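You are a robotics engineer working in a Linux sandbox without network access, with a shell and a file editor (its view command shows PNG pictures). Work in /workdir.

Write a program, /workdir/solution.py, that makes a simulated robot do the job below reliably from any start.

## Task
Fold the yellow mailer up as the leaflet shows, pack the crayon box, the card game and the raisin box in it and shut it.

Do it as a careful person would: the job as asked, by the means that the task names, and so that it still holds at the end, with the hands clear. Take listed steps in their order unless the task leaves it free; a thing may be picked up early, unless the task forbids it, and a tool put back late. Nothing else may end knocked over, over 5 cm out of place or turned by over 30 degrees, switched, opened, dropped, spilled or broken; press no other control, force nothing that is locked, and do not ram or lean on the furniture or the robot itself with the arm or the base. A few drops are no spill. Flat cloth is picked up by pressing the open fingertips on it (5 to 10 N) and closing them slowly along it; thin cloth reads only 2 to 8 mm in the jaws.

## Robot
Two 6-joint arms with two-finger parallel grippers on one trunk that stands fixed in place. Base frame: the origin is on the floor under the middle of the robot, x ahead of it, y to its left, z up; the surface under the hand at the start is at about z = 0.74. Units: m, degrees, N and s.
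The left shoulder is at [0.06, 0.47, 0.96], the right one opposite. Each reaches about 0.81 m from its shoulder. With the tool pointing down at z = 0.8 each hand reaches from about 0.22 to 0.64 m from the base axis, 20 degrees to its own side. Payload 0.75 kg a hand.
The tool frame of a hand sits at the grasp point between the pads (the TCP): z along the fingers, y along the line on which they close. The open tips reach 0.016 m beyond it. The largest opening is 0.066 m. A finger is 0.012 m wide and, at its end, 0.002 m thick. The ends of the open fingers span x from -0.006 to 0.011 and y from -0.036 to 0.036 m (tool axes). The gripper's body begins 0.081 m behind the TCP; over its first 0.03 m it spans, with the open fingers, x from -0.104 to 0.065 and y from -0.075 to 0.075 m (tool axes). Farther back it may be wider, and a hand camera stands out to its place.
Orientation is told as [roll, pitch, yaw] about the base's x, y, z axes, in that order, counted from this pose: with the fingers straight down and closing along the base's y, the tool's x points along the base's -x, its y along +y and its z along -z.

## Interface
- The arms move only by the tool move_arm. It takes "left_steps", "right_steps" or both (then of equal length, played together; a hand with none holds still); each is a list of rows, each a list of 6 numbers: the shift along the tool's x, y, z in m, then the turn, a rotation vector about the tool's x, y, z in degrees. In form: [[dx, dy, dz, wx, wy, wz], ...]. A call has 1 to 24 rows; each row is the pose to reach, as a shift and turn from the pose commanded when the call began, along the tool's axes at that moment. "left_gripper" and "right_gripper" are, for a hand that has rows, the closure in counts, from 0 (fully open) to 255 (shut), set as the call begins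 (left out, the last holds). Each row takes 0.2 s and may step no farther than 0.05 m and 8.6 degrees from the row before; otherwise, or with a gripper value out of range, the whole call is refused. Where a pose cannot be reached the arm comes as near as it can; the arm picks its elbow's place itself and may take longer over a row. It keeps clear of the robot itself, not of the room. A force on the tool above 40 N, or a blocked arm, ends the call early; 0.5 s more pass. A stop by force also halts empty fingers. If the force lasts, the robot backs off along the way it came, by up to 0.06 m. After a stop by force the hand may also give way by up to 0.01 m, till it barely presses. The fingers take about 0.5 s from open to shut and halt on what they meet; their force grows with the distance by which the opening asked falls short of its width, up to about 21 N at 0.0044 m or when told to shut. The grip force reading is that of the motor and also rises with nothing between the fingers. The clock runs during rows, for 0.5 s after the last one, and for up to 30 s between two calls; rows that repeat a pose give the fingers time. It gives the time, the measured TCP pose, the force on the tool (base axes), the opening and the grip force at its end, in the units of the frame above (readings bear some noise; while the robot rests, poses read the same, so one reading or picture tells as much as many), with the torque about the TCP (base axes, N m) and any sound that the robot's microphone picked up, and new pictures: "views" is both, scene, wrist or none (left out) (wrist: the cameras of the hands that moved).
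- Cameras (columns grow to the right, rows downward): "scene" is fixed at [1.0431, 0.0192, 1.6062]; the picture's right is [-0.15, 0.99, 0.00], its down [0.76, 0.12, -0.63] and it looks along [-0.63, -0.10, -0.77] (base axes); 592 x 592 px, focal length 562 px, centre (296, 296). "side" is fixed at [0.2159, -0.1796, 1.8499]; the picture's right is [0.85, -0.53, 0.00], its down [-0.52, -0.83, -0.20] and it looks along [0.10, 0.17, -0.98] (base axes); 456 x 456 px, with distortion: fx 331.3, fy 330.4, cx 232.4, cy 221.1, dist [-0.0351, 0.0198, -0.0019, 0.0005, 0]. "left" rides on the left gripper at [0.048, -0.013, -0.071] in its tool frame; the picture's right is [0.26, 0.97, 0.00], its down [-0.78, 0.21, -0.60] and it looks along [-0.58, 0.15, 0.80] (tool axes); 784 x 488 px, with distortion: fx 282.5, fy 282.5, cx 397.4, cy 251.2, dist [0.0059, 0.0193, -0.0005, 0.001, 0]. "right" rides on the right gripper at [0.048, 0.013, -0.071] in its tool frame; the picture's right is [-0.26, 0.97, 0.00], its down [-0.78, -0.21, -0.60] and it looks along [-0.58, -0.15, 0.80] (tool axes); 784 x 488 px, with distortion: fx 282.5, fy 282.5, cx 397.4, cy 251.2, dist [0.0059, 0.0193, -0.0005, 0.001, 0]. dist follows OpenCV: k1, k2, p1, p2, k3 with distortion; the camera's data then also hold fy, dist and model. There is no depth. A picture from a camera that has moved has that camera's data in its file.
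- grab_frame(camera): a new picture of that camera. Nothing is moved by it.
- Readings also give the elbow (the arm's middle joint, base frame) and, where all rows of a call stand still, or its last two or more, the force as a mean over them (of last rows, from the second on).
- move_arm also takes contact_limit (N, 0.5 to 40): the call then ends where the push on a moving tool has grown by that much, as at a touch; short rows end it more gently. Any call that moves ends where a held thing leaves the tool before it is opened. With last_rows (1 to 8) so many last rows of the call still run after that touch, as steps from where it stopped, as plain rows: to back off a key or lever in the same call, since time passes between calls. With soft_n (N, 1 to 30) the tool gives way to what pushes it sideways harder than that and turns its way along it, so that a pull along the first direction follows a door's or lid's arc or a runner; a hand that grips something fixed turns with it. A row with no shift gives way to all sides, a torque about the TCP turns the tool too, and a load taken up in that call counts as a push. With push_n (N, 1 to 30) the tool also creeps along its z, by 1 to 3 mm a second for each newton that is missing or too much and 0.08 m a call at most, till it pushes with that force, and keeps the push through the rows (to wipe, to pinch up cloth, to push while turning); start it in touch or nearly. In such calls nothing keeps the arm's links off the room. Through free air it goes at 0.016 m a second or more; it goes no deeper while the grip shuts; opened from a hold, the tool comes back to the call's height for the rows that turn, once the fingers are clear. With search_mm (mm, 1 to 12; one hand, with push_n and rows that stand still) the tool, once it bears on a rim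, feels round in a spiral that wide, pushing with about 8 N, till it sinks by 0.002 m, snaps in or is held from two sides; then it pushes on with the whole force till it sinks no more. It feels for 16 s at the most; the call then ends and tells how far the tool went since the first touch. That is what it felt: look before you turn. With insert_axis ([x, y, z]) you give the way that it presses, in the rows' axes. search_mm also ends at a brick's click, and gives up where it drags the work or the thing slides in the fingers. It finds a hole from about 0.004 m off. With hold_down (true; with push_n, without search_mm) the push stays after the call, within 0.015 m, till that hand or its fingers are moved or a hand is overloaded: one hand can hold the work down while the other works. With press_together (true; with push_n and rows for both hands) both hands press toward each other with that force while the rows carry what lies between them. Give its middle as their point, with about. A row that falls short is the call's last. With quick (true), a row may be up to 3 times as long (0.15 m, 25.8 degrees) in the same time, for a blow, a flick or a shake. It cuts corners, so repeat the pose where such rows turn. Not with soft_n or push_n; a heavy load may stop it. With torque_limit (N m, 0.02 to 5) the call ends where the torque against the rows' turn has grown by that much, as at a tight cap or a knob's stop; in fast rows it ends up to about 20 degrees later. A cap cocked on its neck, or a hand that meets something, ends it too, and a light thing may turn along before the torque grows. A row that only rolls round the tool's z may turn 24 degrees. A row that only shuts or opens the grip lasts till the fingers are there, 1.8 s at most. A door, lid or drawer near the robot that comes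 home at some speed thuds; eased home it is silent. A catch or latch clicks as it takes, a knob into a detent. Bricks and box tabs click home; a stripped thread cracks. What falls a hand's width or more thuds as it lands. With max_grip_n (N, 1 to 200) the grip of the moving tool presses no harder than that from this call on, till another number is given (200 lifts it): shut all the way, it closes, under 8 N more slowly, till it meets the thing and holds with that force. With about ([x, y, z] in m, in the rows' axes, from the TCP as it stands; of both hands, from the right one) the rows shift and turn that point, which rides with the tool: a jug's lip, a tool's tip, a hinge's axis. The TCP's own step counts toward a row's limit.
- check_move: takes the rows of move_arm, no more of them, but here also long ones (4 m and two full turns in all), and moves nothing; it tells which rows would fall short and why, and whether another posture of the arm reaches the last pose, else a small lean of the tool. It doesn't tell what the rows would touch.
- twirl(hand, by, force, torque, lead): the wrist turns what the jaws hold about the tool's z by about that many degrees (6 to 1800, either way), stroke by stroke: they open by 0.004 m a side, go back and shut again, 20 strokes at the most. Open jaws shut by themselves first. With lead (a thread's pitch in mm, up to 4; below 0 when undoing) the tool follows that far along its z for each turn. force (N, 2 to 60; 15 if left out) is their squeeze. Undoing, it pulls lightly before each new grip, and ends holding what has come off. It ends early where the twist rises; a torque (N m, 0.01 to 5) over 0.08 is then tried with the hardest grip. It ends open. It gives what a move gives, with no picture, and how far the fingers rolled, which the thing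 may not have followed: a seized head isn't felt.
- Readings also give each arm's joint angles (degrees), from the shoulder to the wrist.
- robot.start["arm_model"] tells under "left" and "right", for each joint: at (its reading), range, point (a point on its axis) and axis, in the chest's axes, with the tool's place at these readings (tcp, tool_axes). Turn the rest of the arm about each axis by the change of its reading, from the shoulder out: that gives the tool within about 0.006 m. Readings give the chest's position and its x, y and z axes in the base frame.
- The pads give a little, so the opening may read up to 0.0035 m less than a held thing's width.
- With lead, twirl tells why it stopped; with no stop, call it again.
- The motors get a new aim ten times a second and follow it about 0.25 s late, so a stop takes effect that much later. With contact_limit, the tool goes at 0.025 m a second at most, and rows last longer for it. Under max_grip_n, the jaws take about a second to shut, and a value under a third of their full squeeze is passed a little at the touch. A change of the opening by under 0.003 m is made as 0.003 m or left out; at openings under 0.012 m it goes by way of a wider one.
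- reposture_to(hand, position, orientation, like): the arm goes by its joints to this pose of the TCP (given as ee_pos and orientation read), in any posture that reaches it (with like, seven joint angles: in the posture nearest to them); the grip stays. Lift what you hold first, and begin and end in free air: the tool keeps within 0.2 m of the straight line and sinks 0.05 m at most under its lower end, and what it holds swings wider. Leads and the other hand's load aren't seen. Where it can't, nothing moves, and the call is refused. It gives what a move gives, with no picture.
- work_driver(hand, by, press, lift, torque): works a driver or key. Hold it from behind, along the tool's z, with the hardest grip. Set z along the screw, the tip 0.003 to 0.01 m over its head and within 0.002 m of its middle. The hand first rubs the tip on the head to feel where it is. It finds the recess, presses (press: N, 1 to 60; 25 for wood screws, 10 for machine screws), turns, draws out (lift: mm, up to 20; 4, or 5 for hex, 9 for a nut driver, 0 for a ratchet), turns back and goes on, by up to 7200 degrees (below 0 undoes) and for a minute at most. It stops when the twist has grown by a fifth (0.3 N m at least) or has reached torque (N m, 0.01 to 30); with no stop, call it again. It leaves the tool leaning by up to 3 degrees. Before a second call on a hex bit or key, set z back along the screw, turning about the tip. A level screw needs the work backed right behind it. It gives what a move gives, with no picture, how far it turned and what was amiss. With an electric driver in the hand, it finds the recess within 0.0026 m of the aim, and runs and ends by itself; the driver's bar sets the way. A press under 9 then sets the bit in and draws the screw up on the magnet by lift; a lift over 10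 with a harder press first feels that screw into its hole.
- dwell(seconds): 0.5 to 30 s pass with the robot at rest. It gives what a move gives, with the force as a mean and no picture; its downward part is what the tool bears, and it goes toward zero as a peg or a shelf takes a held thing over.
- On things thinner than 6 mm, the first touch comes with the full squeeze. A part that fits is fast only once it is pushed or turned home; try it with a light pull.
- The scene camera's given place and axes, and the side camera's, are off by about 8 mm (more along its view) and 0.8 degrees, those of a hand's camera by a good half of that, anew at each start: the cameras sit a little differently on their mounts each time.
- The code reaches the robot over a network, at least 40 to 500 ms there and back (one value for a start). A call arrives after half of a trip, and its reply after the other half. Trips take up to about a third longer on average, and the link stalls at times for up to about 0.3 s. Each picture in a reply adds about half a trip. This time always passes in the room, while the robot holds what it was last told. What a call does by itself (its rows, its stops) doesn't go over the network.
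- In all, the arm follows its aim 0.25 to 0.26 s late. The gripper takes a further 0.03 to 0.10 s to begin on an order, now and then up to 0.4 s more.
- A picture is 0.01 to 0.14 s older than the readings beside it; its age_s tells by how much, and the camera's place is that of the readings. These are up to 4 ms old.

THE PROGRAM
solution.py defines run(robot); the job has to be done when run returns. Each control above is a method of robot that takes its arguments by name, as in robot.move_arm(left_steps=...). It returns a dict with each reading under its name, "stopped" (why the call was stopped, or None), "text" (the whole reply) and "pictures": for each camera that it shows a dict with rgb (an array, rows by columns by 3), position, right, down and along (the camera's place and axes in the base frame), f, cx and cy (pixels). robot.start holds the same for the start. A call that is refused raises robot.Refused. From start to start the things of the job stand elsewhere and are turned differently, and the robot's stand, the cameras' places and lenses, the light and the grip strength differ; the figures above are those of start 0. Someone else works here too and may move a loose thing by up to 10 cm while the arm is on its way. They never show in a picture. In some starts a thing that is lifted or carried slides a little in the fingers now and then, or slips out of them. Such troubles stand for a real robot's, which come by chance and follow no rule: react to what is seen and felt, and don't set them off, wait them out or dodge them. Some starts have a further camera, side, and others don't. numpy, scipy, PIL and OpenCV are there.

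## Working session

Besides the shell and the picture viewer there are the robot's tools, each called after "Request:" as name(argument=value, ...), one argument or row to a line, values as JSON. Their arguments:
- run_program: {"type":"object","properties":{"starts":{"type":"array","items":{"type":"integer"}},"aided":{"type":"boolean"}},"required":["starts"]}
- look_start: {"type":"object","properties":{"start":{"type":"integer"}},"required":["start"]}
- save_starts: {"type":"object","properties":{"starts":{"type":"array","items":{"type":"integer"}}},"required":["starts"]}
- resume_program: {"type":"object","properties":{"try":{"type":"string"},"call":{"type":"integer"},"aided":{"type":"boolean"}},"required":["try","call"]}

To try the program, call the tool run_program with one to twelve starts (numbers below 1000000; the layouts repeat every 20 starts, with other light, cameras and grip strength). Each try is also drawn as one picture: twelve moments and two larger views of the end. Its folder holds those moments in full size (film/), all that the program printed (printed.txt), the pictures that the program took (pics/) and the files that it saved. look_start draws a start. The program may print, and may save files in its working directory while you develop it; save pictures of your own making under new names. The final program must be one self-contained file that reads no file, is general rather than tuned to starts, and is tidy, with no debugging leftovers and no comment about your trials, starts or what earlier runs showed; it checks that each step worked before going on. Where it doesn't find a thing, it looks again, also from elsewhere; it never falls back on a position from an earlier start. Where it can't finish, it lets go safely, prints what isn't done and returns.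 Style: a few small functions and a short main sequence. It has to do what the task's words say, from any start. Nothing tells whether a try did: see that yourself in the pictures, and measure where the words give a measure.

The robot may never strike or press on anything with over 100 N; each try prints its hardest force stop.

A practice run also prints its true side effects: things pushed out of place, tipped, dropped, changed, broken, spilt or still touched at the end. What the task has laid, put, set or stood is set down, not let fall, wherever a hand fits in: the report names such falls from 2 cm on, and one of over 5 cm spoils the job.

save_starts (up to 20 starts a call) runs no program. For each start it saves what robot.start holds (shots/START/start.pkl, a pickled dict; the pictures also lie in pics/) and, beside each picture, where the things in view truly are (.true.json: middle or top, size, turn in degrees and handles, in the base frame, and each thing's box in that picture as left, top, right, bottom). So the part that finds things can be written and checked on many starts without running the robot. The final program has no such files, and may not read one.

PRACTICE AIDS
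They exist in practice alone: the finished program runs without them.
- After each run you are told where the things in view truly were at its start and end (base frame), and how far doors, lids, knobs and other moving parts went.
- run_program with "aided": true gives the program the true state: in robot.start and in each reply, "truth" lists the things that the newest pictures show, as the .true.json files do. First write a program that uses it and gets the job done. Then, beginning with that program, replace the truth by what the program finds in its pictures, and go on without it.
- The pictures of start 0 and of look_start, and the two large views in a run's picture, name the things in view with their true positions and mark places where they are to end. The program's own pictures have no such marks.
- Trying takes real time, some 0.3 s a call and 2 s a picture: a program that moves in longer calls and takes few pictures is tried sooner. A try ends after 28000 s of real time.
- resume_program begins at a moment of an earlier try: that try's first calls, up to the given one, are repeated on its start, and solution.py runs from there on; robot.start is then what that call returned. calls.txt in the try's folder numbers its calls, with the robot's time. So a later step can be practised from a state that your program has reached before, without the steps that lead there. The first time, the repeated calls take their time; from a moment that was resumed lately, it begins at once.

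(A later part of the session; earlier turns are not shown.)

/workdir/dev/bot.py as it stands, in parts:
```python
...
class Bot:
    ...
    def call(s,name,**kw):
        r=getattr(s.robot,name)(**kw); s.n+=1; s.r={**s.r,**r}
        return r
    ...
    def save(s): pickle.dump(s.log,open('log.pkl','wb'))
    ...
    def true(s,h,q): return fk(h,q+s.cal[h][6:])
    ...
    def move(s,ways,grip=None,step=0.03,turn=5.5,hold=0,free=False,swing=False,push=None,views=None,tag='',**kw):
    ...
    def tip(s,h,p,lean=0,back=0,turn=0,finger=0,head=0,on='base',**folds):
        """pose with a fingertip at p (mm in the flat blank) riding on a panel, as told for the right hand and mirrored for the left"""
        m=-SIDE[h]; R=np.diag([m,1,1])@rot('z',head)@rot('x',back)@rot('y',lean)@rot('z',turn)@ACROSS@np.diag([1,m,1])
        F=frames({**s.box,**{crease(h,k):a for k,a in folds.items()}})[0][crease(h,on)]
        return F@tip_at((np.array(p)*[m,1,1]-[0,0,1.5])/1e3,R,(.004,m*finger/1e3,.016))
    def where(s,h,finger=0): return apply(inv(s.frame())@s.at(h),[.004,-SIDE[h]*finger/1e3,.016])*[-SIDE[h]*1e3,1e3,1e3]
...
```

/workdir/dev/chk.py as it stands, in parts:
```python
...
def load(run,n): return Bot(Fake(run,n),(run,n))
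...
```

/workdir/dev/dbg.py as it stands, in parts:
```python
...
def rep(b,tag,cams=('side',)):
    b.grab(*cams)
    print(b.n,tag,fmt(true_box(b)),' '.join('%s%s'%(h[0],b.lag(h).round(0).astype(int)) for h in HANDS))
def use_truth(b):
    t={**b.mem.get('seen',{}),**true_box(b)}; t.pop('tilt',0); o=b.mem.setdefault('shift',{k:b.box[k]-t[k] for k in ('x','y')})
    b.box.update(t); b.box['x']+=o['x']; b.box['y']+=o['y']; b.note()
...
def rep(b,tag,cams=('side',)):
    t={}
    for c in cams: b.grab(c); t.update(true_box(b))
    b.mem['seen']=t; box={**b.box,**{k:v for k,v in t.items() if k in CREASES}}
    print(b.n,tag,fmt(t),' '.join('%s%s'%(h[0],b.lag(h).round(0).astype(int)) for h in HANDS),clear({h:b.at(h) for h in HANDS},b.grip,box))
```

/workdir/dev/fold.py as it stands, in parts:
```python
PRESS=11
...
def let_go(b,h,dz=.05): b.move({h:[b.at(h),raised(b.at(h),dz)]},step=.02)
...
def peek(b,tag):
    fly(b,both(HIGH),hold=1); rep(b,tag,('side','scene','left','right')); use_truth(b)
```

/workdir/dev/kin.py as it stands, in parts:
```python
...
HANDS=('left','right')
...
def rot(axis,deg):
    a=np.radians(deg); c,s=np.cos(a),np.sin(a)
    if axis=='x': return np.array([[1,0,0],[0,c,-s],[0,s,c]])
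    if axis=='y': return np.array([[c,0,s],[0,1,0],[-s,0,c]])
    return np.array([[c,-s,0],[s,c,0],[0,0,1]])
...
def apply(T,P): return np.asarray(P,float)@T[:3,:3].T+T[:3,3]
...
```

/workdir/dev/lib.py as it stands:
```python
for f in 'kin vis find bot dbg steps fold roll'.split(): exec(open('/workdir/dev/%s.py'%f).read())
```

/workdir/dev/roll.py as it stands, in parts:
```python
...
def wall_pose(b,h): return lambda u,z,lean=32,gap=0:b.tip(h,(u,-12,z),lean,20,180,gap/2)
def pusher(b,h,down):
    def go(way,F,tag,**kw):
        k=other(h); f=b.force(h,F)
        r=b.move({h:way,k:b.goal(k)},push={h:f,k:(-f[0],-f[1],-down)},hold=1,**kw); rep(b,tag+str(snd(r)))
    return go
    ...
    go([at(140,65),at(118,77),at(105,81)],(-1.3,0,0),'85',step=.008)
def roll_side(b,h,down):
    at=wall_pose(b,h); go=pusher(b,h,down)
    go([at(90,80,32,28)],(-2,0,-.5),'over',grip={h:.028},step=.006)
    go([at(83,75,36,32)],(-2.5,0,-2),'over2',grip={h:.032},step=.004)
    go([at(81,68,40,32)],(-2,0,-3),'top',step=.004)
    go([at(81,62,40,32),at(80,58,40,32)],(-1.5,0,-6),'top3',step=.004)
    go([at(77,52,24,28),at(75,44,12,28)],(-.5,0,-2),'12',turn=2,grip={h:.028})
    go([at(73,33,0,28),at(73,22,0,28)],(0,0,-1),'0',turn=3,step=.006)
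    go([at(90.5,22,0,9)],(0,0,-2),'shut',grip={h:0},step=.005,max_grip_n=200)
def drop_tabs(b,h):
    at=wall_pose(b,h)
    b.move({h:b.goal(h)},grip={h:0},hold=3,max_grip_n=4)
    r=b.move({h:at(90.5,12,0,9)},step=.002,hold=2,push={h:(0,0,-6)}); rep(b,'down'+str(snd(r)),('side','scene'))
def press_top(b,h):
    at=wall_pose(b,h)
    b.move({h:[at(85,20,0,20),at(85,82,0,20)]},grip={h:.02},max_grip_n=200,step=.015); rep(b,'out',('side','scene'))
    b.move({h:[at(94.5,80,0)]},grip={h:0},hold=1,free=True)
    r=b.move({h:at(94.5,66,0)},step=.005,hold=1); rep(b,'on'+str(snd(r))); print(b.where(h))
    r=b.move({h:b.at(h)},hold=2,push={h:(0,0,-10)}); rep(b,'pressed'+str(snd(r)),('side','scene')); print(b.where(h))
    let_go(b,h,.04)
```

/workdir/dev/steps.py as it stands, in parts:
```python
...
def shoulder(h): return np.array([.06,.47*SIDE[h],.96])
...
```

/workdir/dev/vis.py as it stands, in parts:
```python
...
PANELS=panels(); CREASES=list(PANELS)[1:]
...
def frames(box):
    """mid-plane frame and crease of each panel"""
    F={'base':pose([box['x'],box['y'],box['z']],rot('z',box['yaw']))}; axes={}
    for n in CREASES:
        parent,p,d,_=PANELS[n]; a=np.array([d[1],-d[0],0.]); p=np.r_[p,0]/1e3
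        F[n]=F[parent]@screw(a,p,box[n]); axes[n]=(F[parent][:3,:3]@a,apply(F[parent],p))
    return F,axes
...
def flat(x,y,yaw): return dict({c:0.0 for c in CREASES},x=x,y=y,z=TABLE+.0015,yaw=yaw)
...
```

Request:
resume_program(
  try="060_start16",
  call=325,
  aided=true,
)

```text
start 16: the program ran to its end; ended at 631 s after 61 calls; force stops 0; side effects: none; picture: runs/061_start16/film.png
truly, at the start (base frame, m): yellow mailer middle [0.35, 0.145, 0.741], turned 146.0 degrees; crayon box middle [0.357, 0.363, 0.748], turned -25.0 degrees; yellow mailer inside top [0.348, 0.142, 0.743], turned 146.0 degrees; card game middle [0.551, -0.341, 0.749], turned -67.0 degrees; raisin box middle [0.368, -0.368, 0.749], turned 21.0 degrees; yellow mailer front wall middle [0.4, 0.219, 0.741], turned to 0.0 degrees (shut 90.0, open 0.0); yellow mailer left lid wing middle [0.344, -0.064, 0.741], turned to 0.0 degrees (shut 90.0, open 0.0); yellow mailer right front ear middle [0.299, 0.284, 0.741], turned to -0.0 degrees (shut 90.0, open 0.0); yellow mailer right outer wall middle [0.241, 0.218, 0.741], turned to -0.0 degrees (shut 90.0, open 0.0); yellow mailer left front ear middle [0.499, 0.151, 0.741], turned to -0.0 degrees (shut 90.0, open 0.0); yellow mailer back wall middle [0.301, 0.071, 0.741], turned to -0.0 degrees (shut 90.0, open 0.0); yellow mailer tuck flap middle [0.206, -0.072, 0.741], turned to -0.0 degrees (shut 90.0, open 0.0); yellow mailer left outer wall middle [0.459, 0.072, 0.741], turned to -0.0 degrees (shut 90.0, open 0.0); yellow mailer right wall top middle [0.211, 0.238, 0.741], turned to -0.0 degrees (shut 90.0, open 0.0); yellow mailer lid middle [0.252, -0.002, 0.741], turned to -0.0 degrees (shut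 90.0, open 0.0); yellow mailer right back ear middle [0.202, 0.139, 0.741], turned to 0.0 degrees (shut 90.0, open 0.0)
truly, at the end (base frame, m): yellow mailer middle [0.373, -0.001, 0.741], turned -89.0 degrees; crayon box middle [0.357, 0.363, 0.748], turned -25.0 degrees; yellow mailer inside top [0.377, -0.001, 0.743], turned -89.0 degrees; card game middle [0.551, -0.341, 0.749], turned -67.0 degrees; raisin box middle [0.368, -0.368, 0.749], turned 21.0 degrees; yellow mailer left lid wing middle [0.428, 0.111, 0.862], turned to 0.0 degrees (shut 90.0, open 0.0); yellow mailer right lid wing middle [0.434, -0.111, 0.862], turned to -1.4 degrees (shut 90.0, open 0.0); yellow mailer left inner wall middle [0.37, 0.113, 0.809], turned to 77.7 degrees (shut 90.0, open 0.0); yellow mailer left wall top middle [0.369, 0.142, 0.793], turned to 31.4 degrees (shut 90.0, open 0.0); yellow mailer right wall top middle [0.375, -0.096, 0.807], turned to 80.5 degrees (shut 90.0, open 0.0); yellow mailer left outer wall middle [0.37, 0.119, 0.766], turned to 47.7 degrees (shut 90.0, open 0.0); yellow mailer right outer wall middle [0.375, -0.1, 0.774], turned to 89.6 degrees (shut 90.0, open 0.0); yellow mailer tuck flap middle [0.432, 0.0, 0.945], turned to 0.0 degrees (shut 90.0, open 0.0); yellow mailer right front ear middle [0.343, -0.097, 0.773], turned to 89.5 degrees (shut 90.0, open 0.0); yellow mailer right inner wall middle [0.375, -0.092, 0.776], turned to 98.8 degrees (shut 90.0, open 0.0); yellow mailer left front ear middle [0.338, 0.095, 0.773], turned to 84.9 degrees (shut 90.0, open 0.0)
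truly, parts that move: yellow mailer front wall turns from 90 (shut) to 0 (open) degrees: 0 at the start, 0 to 88.4 on the way, 88.4 at the end; yellow mailer left lid wing turns from 90 (shut) to 0 (open) degrees: 0 at the start, 0 to 0 on the way, 0 at the end; yellow mailer right front ear turns from 90 (shut) to 0 (open) degrees: -0 at the start, -0 to 90 on the way, 89.5 at the end; yellow mailer right outer wall turns from 90 (shut) to 0 (open) degrees: -0 at the start, -0 to 90.4 on the way, 89.6 at the end; yellow mailer left front ear turns from 90 (shut) to 0 (open) degrees: -0 at the start, -0 to 90.4 on the way, 84.9 at the end; yellow mailer back wall turns from 90 (shut) to 0 (open) degrees: -0 at the start, -0 to 91.3 on the way, 90 at the end; yellow mailer tuck flap turns from 90 (shut) to 0 (open) degrees: -0 at the start, -0 to -0 on the way, 0 at the end; yellow mailer left outer wall turns from 90 (shut) to 0 (open) degrees: -0 at the start, -0 to 90.5 on the way, 47.7 at the end
 pressed[] LFE=90 LBE=92 LO=1 LT=1 RFE=90 RBE=90 RW=-1 RO=90 RT=80 RI=99 | 379 1 -88 t0 l[ 0 -6 -7] r[ 2 -2  0] r.d405~tuck:2
[ 94.8497 -14.0458  70.5898]
339 free lid=-1 LFE=90 LBE=90 RFE=90 RBE=90 RW=-1 RO=90 RT=80 RI=99 | 378 1 -88 t0 l[-2 -1  0] r[2 0 0] r.d405~tuck:8
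345 held front=88 back=90 lid=-1 LFE=90 LI=35 RFE=90 RBE=90 RW=-1 RO=90 RT=80 RI=99 | 376 0 -88 t0 l[ 1  0 -1] r[ 1 -2  0] r.fing~RI:4
348 under[] front=88 back=90 LFE=90 LO=2 LT=8 LI=61 RFE=90 RBE=90 RO=90 RT=80 RI=99 | 376 0 -88 t0 l[-1  2  1] r[ 1 -2  0] 
350 35[] front=88 back=90 LFE=90 LO=30 LT=12 LI=66 RFE=90 RBE=90 RO=90 RT=80 RI=99 | 376 0 -88 t0 l[2 2 3] r[ 1 -2  0] 
352 85[] front=88 LBE=89 LO=84 LT=5 LI=39 RFE=90 RBE=90 RO=90 RT=80 RI=99 | 376 0 -88 t0 l[-1  0  2] r[ 1 -2 -1] 
354 over[] front=88 LBE=90 LO=89 LT=9 LI=58 RFE=90 RBE=90 RO=90 RT=80 RI=99 | 376 0 -88 t0 l[-4 -3  4] r[ 1 -2 -1] 
356 over2[] front=88 LBE=90 LO=90 LT=18 LI=73 RFE=90 RBE=90 RO=90 RT=80 RI=99 | 376 0 -88 t0 l[-3 -3  2] r[ 1 -2 -1] 
358 top[] front=88 back=90 LBE=90 LO=90 LT=20 LI=95 RFE=90 RBE=90 RO=90 RT=80 RI=99 | 376 0 -88 t0 l[-2 -3  1] r[ 1 -2 -1] 
360 top3[] front=88 back=90 LBE=89 LO=88 LT=17 LI=126 RFE=90 RBE=90 RO=90 RT=80 RI=99 | 376 0 -88 t0 l[ 0 -4 -3] r[ 1 -2 -1] l.fing~LT:1 l.d405~LW:9
362 12[] front=88 back=90 LBE=90 LO=89 LT=14 LI=134 RFE=90 RBE=90 RO=90 RT=80 RI=99 | 375 0 -89 t0 l[ 0 -3 -1] r[ 1 -4  0] l.d405~LW:3
364 0[] front=88 back=90 LBE=90 LO=90 LT=21 LI=136 RFE=90 RBE=90 RO=90 RT=80 RI=99 | 375 0 -89 t0 l[ 0 -2  4] r[ 2 -3  0] l.fing~LO:3 l.d405~LW:3 hands:12
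366 shut[] front=88 back=90 LBE=90 LO=90 LT=52 LI=126 RFE=90 RBE=90 RO=90 RT=80 RI=99 | 375 0 -89 t0 l[-1 -1  1] r[ 2 -4  0] l.fing~LFE:0 l.d405~LW:3 r.fing~RI:4 hands:15
370 down[] front=88 back=90 LBE=90 LO=90 LT=60 LI=119 RFE=90 RBE=90 RO=90 RT=80 RI=99 | 375 0 -89 t0 l[ 0 -3  2] r[ 2 -4  0] l.fing~LFE:1 l.d405~lid:1 hands:13
373 out front=88 LFE=89 LBE=89 LO=52 LT=31 LI=78 RFE=90 RBE=90 RO=90 RT=80 RI=99 | 374 0 -88 t0 l[ 1 -2  1] r[ 2 -4  0] l.d405~tuck:4 r.fing~RI:4
376 on[] front=88 LFE=90 LBE=89 LO=49 LT=33 LI=88 RFE=90 RBE=90 RO=90 RT=80 RI=99 | 374 0 -88 t0 l[ 0 -1  5] r[ 2 -4  0] l.d405~tuck:4 r.fing~RI:4
[ 94.611  -12.6725  70.9994]
379 pressed[] front=88 LFE=85 LBE=89 LO=48 LT=33 LI=88 RFE=90 RBE=90 RO=90 RT=80 RI=99 | 374 0 -88 t0 l[ 2 -1 -1] r[ 2 -4  0] l.d405~tuck:2 r.fing~RI:4
[ 96.901 -13.922  70.394]
386 done LFE=85 LO=48 LT=31 LI=78 RFE=90 RW=-1 RO=90 RT=80 RI=99 | 373 -1 -89 t0 l[-2 -2 -2] r[-1  0 -1]
```

```bash
cd /workdir
python3 - <<'E'
s=open('/workdir/dev/roll.py').read()
i=s.index('def roll_side'); j=s.index('def drop_tabs')
s=s[:i]+'''def iron_top(b,h,down):
    go=pusher(b,h,down); at=lambda u,z,lean=72:b.tip(h,(u,-8,z),lean,12,180)
    go([at(98,80,50),at(90,78,65)],(-2,0,-.5),'over',step=.006,turn=3)
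    go([at(85,74)],(-3,0,-3),'over2',step=.004)
    go([at(81,70)],(-4,0,-8),'iron',step=.003)
    go([at(76,69)],(-4,0,-12),'iron2',step=.003); print(b.where(h))
    b.call('dwell',seconds=30)
    go([at(84,80),at(110,84,60),at(150,80,50),at(170,85,50)],(0,0,0),'rest',step=.008)
def wrap_side(b,h,down):
    go=pusher(b,h,down); at=lambda u,z,lean,gap:b.tip(h,(u,-12,z),lean,12+8*(lean<30),180,-gap/2)
    go([at(185,60,50,50),at(160,40,50,50)],(0,0,0),'set',grip={h:.05},step=.015)
    go([at(138,42,50,50),at(119,52,50,50),at(101,55,50,50)],(-1.5,0,0),'up',step=.008)
    go([at(101,50,32,34)],(-1.5,0,-.5),'32',grip={h:.034},step=.004,turn=3)
    go([at(101,42,22,28),at(101,36,12,28)],(-.5,0,-1),'12',turn=2,grip={h:.028})
    go([at(101,30,0,28),at(101,22,0,28)],(0,0,-1),'0',turn=3,step=.006)
    go([at(99.5,22,0,9)],(0,0,-2),'shut',grip={h:0},step=.005,max_grip_n=200)
'''+s[j:s.index('def press_top')]+'''def leave_wall(b,h):
    at=wall_pose(b,h); b.move({h:[at(85,20,0,20),at(85,90,0,20)]},grip={h:.02},max_grip_n=200,step=.015); rep(b,'out',('side','scene'))
'''
open('/workdir/dev/roll.py','w').write(s)
E
cat > dev/e1.py <<'E'
def run(robot):
    b=Bot(robot,('061_start16',352)); h,k='right','left'
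    try:
        use_truth(b); iron_top(b,k,PRESS); use_truth(b); wrap_side(b,k,PRESS); drop_tabs(b,k); leave_wall(b,k)
        let_go(b,h,.12); peek(b,'done')
    finally: b.save()
E
dev/mk e1.py
```

```text
(no output)
```

Request:
resume_program(
  try="061_start16",
  call=352,
  aided=true,
)

```text
start 16: the program ran to its end; ended at 667 s after 36 calls; force stops 0; side effects: none; picture: runs/062_start16/film.png
truly, at the start (base frame, m): yellow mailer middle [0.35, 0.145, 0.741], turned 146.0 degrees; crayon box middle [0.357, 0.363, 0.748], turned -25.0 degrees; yellow mailer inside top [0.348, 0.142, 0.743], turned 146.0 degrees; card game middle [0.551, -0.341, 0.749], turned -67.0 degrees; raisin box middle [0.368, -0.368, 0.749], turned 21.0 degrees; yellow mailer front wall middle [0.4, 0.219, 0.741], turned to 0.0 degrees (shut 90.0, open 0.0); yellow mailer left lid wing middle [0.344, -0.064, 0.741], turned to 0.0 degrees (shut 90.0, open 0.0); yellow mailer right front ear middle [0.299, 0.284, 0.741], turned to -0.0 degrees (shut 90.0, open 0.0); yellow mailer right outer wall middle [0.241, 0.218, 0.741], turned to -0.0 degrees (shut 90.0, open 0.0); yellow mailer left front ear middle [0.499, 0.151, 0.741], turned to -0.0 degrees (shut 90.0, open 0.0); yellow mailer back wall middle [0.301, 0.071, 0.741], turned to -0.0 degrees (shut 90.0, open 0.0); yellow mailer tuck flap middle [0.206, -0.072, 0.741], turned to -0.0 degrees (shut 90.0, open 0.0); yellow mailer left outer wall middle [0.459, 0.072, 0.741], turned to -0.0 degrees (shut 90.0, open 0.0); yellow mailer right wall top middle [0.211, 0.238, 0.741], turned to -0.0 degrees (shut 90.0, open 0.0); yellow mailer lid middle [0.252, -0.002, 0.741], turned to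 -0.0 degrees (shut 90.0, open 0.0); yellow mailer right back ear middle [0.202, 0.139, 0.741], turned to 0.0 degrees (shut 90.0, open 0.0)
truly, at the end (base frame, m): yellow mailer middle [0.374, -0.003, 0.741], turned -89.0 degrees; crayon box middle [0.357, 0.363, 0.748], turned -25.0 degrees; yellow mailer inside top [0.378, -0.003, 0.743], turned -89.0 degrees; card game middle [0.551, -0.341, 0.749], turned -67.0 degrees; raisin box middle [0.368, -0.368, 0.749], turned 21.0 degrees; yellow mailer right lid wing middle [0.435, -0.113, 0.862], turned to -1.4 degrees (shut 90.0, open 0.0); yellow mailer left lid wing middle [0.429, 0.109, 0.862], turned to 0.0 degrees (shut 90.0, open 0.0); yellow mailer right wall top middle [0.376, -0.098, 0.807], turned to 80.5 degrees (shut 90.0, open 0.0); yellow mailer left wall top middle [0.372, 0.092, 0.807], turned to 81.5 degrees (shut 90.0, open 0.0); yellow mailer tuck flap middle [0.433, -0.002, 0.945], turned to 0.0 degrees (shut 90.0, open 0.0); yellow mailer right outer wall middle [0.376, -0.101, 0.774], turned to 89.6 degrees (shut 90.0, open 0.0); yellow mailer right inner wall middle [0.376, -0.094, 0.776], turned to 98.8 degrees (shut 90.0, open 0.0); yellow mailer right front ear middle [0.344, -0.099, 0.773], turned to 89.5 degrees (shut 90.0, open 0.0); yellow mailer left outer wall middle [0.372, 0.096, 0.774], turned to 89.6 degrees (shut 90.0, open 0.0); yellow mailer left inner wall middle [0.372, 0.088, 0.776], turned to 97.8 degrees (shut 90.0, open 0.0); yellow mailer right back ear middle [0.407, -0.097, 0.773], turned to 89.5 degrees (shut 90.0, open 0.0)
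truly, parts that move: yellow mailer front wall turns from 90 (shut) to 0 (open) degrees: 0 at the start, 0 to 89.2 on the way, 89.2 at the end; yellow mailer left lid wing turns from 90 (shut) to 0 (open) degrees: 0 at the start, 0 to 0 on the way, 0 at the end; yellow mailer right front ear turns from 90 (shut) to 0 (open) degrees: -0 at the start, -0 to 90 on the way, 89.5 at the end; yellow mailer right outer wall turns from 90 (shut) to 0 (open) degrees: -0 at the start, -0 to 90.4 on the way, 89.6 at the end; yellow mailer left front ear turns from 90 (shut) to 0 (open) degrees: -0 at the start, -0 to 92.7 on the way, 89.5 at the end; yellow mailer back wall turns from 90 (shut) to 0 (open) degrees: -0 at the start, -0 to 90.4 on the way, 89.8 at the end; yellow mailer tuck flap turns from 90 (shut) to 0 (open) degrees: -0 at the start, -0 to -0 on the way, 0 at the end; yellow mailer left outer wall turns from 90 (shut) to 0 (open) degrees: -0 at the start, -0 to 90.5 on the way, 89.6 at the end
354 over[] LFE=90 LBE=90 LO=90 LT=11 LI=58 RFE=90 RBE=90 RO=90 RT=80 RI=99 | 376 0 -88 t0 l[-5  0  4] r[ 2 -2  0] 
356 over2[] LFE=90 LBE=90 LO=90 LT=19 LI=67 RFE=90 RBE=90 RO=90 RT=80 RI=99 | 376 0 -88 t0 l[-3  0  5] r[ 2 -2 -1] 
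358 iron[] front=88 LFE=90 LBE=90 LO=89 LT=84 LI=36 RFE=90 RBE=90 RO=90 RT=80 RI=99 | 376 0 -88 t0 l[-4  0  4] r[ 1 -2 -1] 
360 iron2[] front=88 LFE=93 LBE=93 LO=90 LT=83 LI=36 RFE=90 RBE=90 RO=90 RT=80 RI=99 | 376 0 -88 t0 l[0 0 4] r[ 2 -2 -1] 
[75.7407 -7.7943 73.0051]
363 rest[] front=88 back=90 LO=52 LT=48 LI=36 RFE=90 RBE=90 RO=90 RT=80 RI=99 | 375 -1 -88 t0 l[-1  1  3] r[ 2 -3  0] r.fing~RI:4
365 set[] front=88 LFE=90 LBE=89 LO=52 LT=48 LI=36 RFE=90 RBE=90 RO=90 RT=80 RI=99 | 375 -1 -88 t0 l[0 2 0] r[ 2 -3  0] 
367 up[] front=88 LFE=90 LBE=90 LO=90 LT=48 LI=36 RFE=90 RBE=90 RO=90 RT=80 RI=99 | 375 -1 -88 t0 l[-1  0  2] r[ 2 -3 -1] 
369 32[] front=88 LFE=90 LBE=90 LO=90 LT=59 LI=41 RFE=90 RBE=90 RO=90 RT=80 RI=99 | 376 -1 -89 t0 l[-1  0  3] r[ 3 -3 -1] l.d405~LW:9
371 12[] front=88 LFE=90 LBE=90 LO=89 LT=90 LI=59 RFE=90 RBE=90 RO=90 RT=80 RI=99 | 376 -2 -89 t0 l[0 0 2] r[ 3 -3 -1] l.d405~lid:4
373 0[] front=88 LFE=90 LBE=90 LO=90 LT=98 LI=63 RFE=90 RBE=90 RO=90 RT=80 RI=99 | 376 -2 -89 t0 l[ 0 -3  0] r[ 3 -3 -1] l.fing~LO:2 l.d405~lid:4 hands:9
375 shut[] front=88 LFE=90 LBE=90 LO=90 LT=71 LI=109 RFE=90 RBE=90 RO=90 RT=80 RI=99 | 376 -2 -89 t0 l[-1 -3  1] r[ 3 -2 -1] l.fing~LT:1 l.d405~LW:3 hands:15
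379 down['heard: click, click'] front=89 back=90 LFE=90 LBE=90 LO=90 LT=81 LI=100 RFE=90 RBE=90 RO=90 RT=80 RI=99 | 376 -2 -89 t0 l[-1 -3  7] r[ 3 -2 -1] l.fing~LFE:1 l.d405~lid:3 hands:13
382 out front=89 back=90 LO=90 LT=82 LI=98 RFE=90 RBE=90 RO=90 RT=80 RI=99 | 375 -2 -88 t0 l[2 0 0] r[ 3 -3 -1] l.d405~tuck:3
388 done LO=90 LT=82 LI=98 RFE=90 RBE=90 RW=-1 RO=90 RT=80 RI=99 | 374 -3 -89 t0 l[-2 -3  0] r[-1  1  0]
```

```bash
cd /workdir
cd dev; cat > t.py <<'E'
exec(open('chk.py').read())
import json,glob
im=np.full((4*330,5*400,3),255,'u1'); ALL={}
for s in range(20):
    T={}
    for f in glob.glob('/workdir/shots/%d/pics/*.true.json'%s):
        for t in json.load(open(f))['things']: T[t['name']]=t
    o=np.array([s%5*400+200,s//5*330+310]); px=lambda P:(o+np.asarray(P)[...,[1,0]]*[-330,-400]).astype('i4')
    m=T['yellow mailer']; ALL[s]=T
    for box,c in ((flat(*m['centre'][:2],m['yaw']),(0,190,230)),(flat(.3,0,-90),(200,200,200))):
        for n,F in frames(box)[0].items(): cv2.polylines(im,[px(apply(F,np.c_[np.array(PANELS[n][3])/1e3,np.zeros(len(PANELS[n][3]))]))],True,c,1)
    for n,c in (('crayon box',(0,160,0)),('card game',(255,0,0)),('raisin box',(0,0,255))):
        if n not in T: print(s,'no',n); continue
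        t=T[n]; P=np.array([[1,1,0],[1,-1,0],[-1,-1,0],[-1,1,0]])*np.array(t['size'])/2@rot('z',t['yaw']).T+t['centre']; cv2.fillPoly(im,[px(P)],c)
    for h in HANDS: cv2.ellipse(im,tuple(px(shoulder(h))),(198,240),0,180,360,(220,220,220))
    cv2.putText(im,str(s),tuple(o+[-190,-280]),0,.8,(0,0,0),2); cv2.line(im,tuple(px([.175,.6])),tuple(px([.175,-.6])),(0,0,0)); cv2.rectangle(im,tuple(px([0.76,.6])),tuple(px([0,-.6])),(0,0,0))
pickle.dump(ALL,open('truth.pkl','wb')); cv2.imwrite('/workdir/v/a.png',im)
E
python3 t.py
```

```text
(no output)
```

View /workdir/v/a.png

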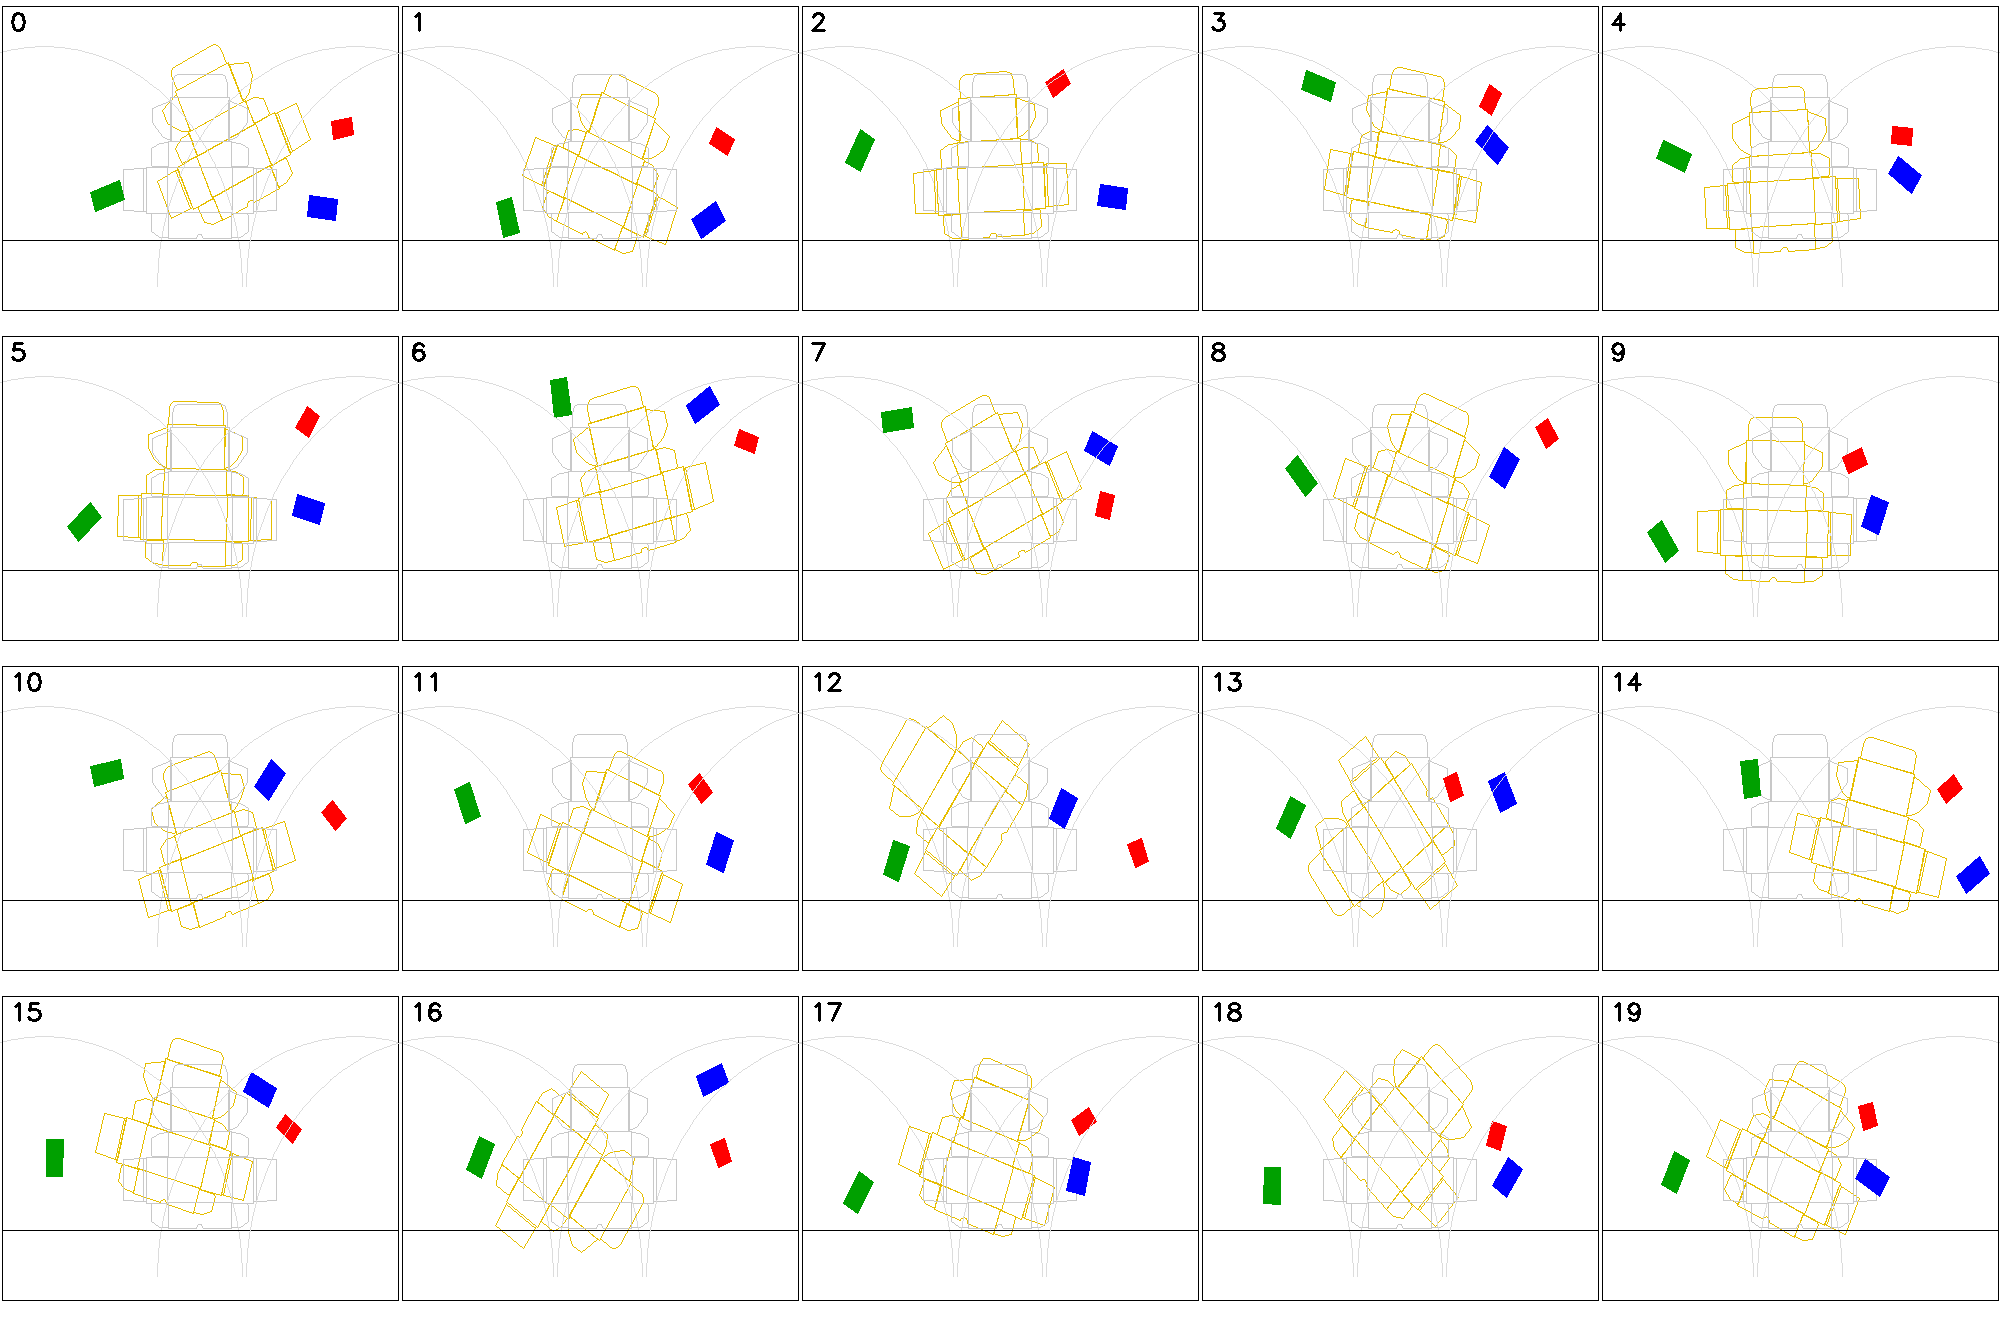

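```bash
cd /workdir; ls dev; wc -l dev/*.py; cat dev/mk
```

```text
010_start2.seen
010_start3.seen
an.py
avg.npy
bot.py
chk.py
dbg.py
e1.py
e2.py
e_roll.py
ex.py
find.py
fits.pkl
fold.py
kin.py
last
lib.py
mk
mont
roll.py
steps.py
t.py
t2.py
t3.py
t4.py
t5.py
truth.pkl
vis.py
vis0.py
   30 dev/an.py
   94 dev/bot.py
   57 dev/chk.py
   52 dev/dbg.py
    6 dev/e1.py
   22 dev/e2.py
   10 dev/e_roll.py
   19 dev/ex.py
   18 dev/find.py
   86 dev/fold.py
   79 dev/kin.py
    1 dev/lib.py
   42 dev/roll.py
   50 dev/steps.py
   17 dev/t.py
   17 dev/t2.py
   15 dev/t3.py
    9 dev/t4.py
   11 dev/t5.py
  117 dev/vis.py
   11 dev/vis0.py
  763 total
#!/bin/bash
cd /workdir/dev && cat kin.py vis.py find.py bot.py dbg.py steps.py fold.py roll.py "$@" > ../solution.py
```

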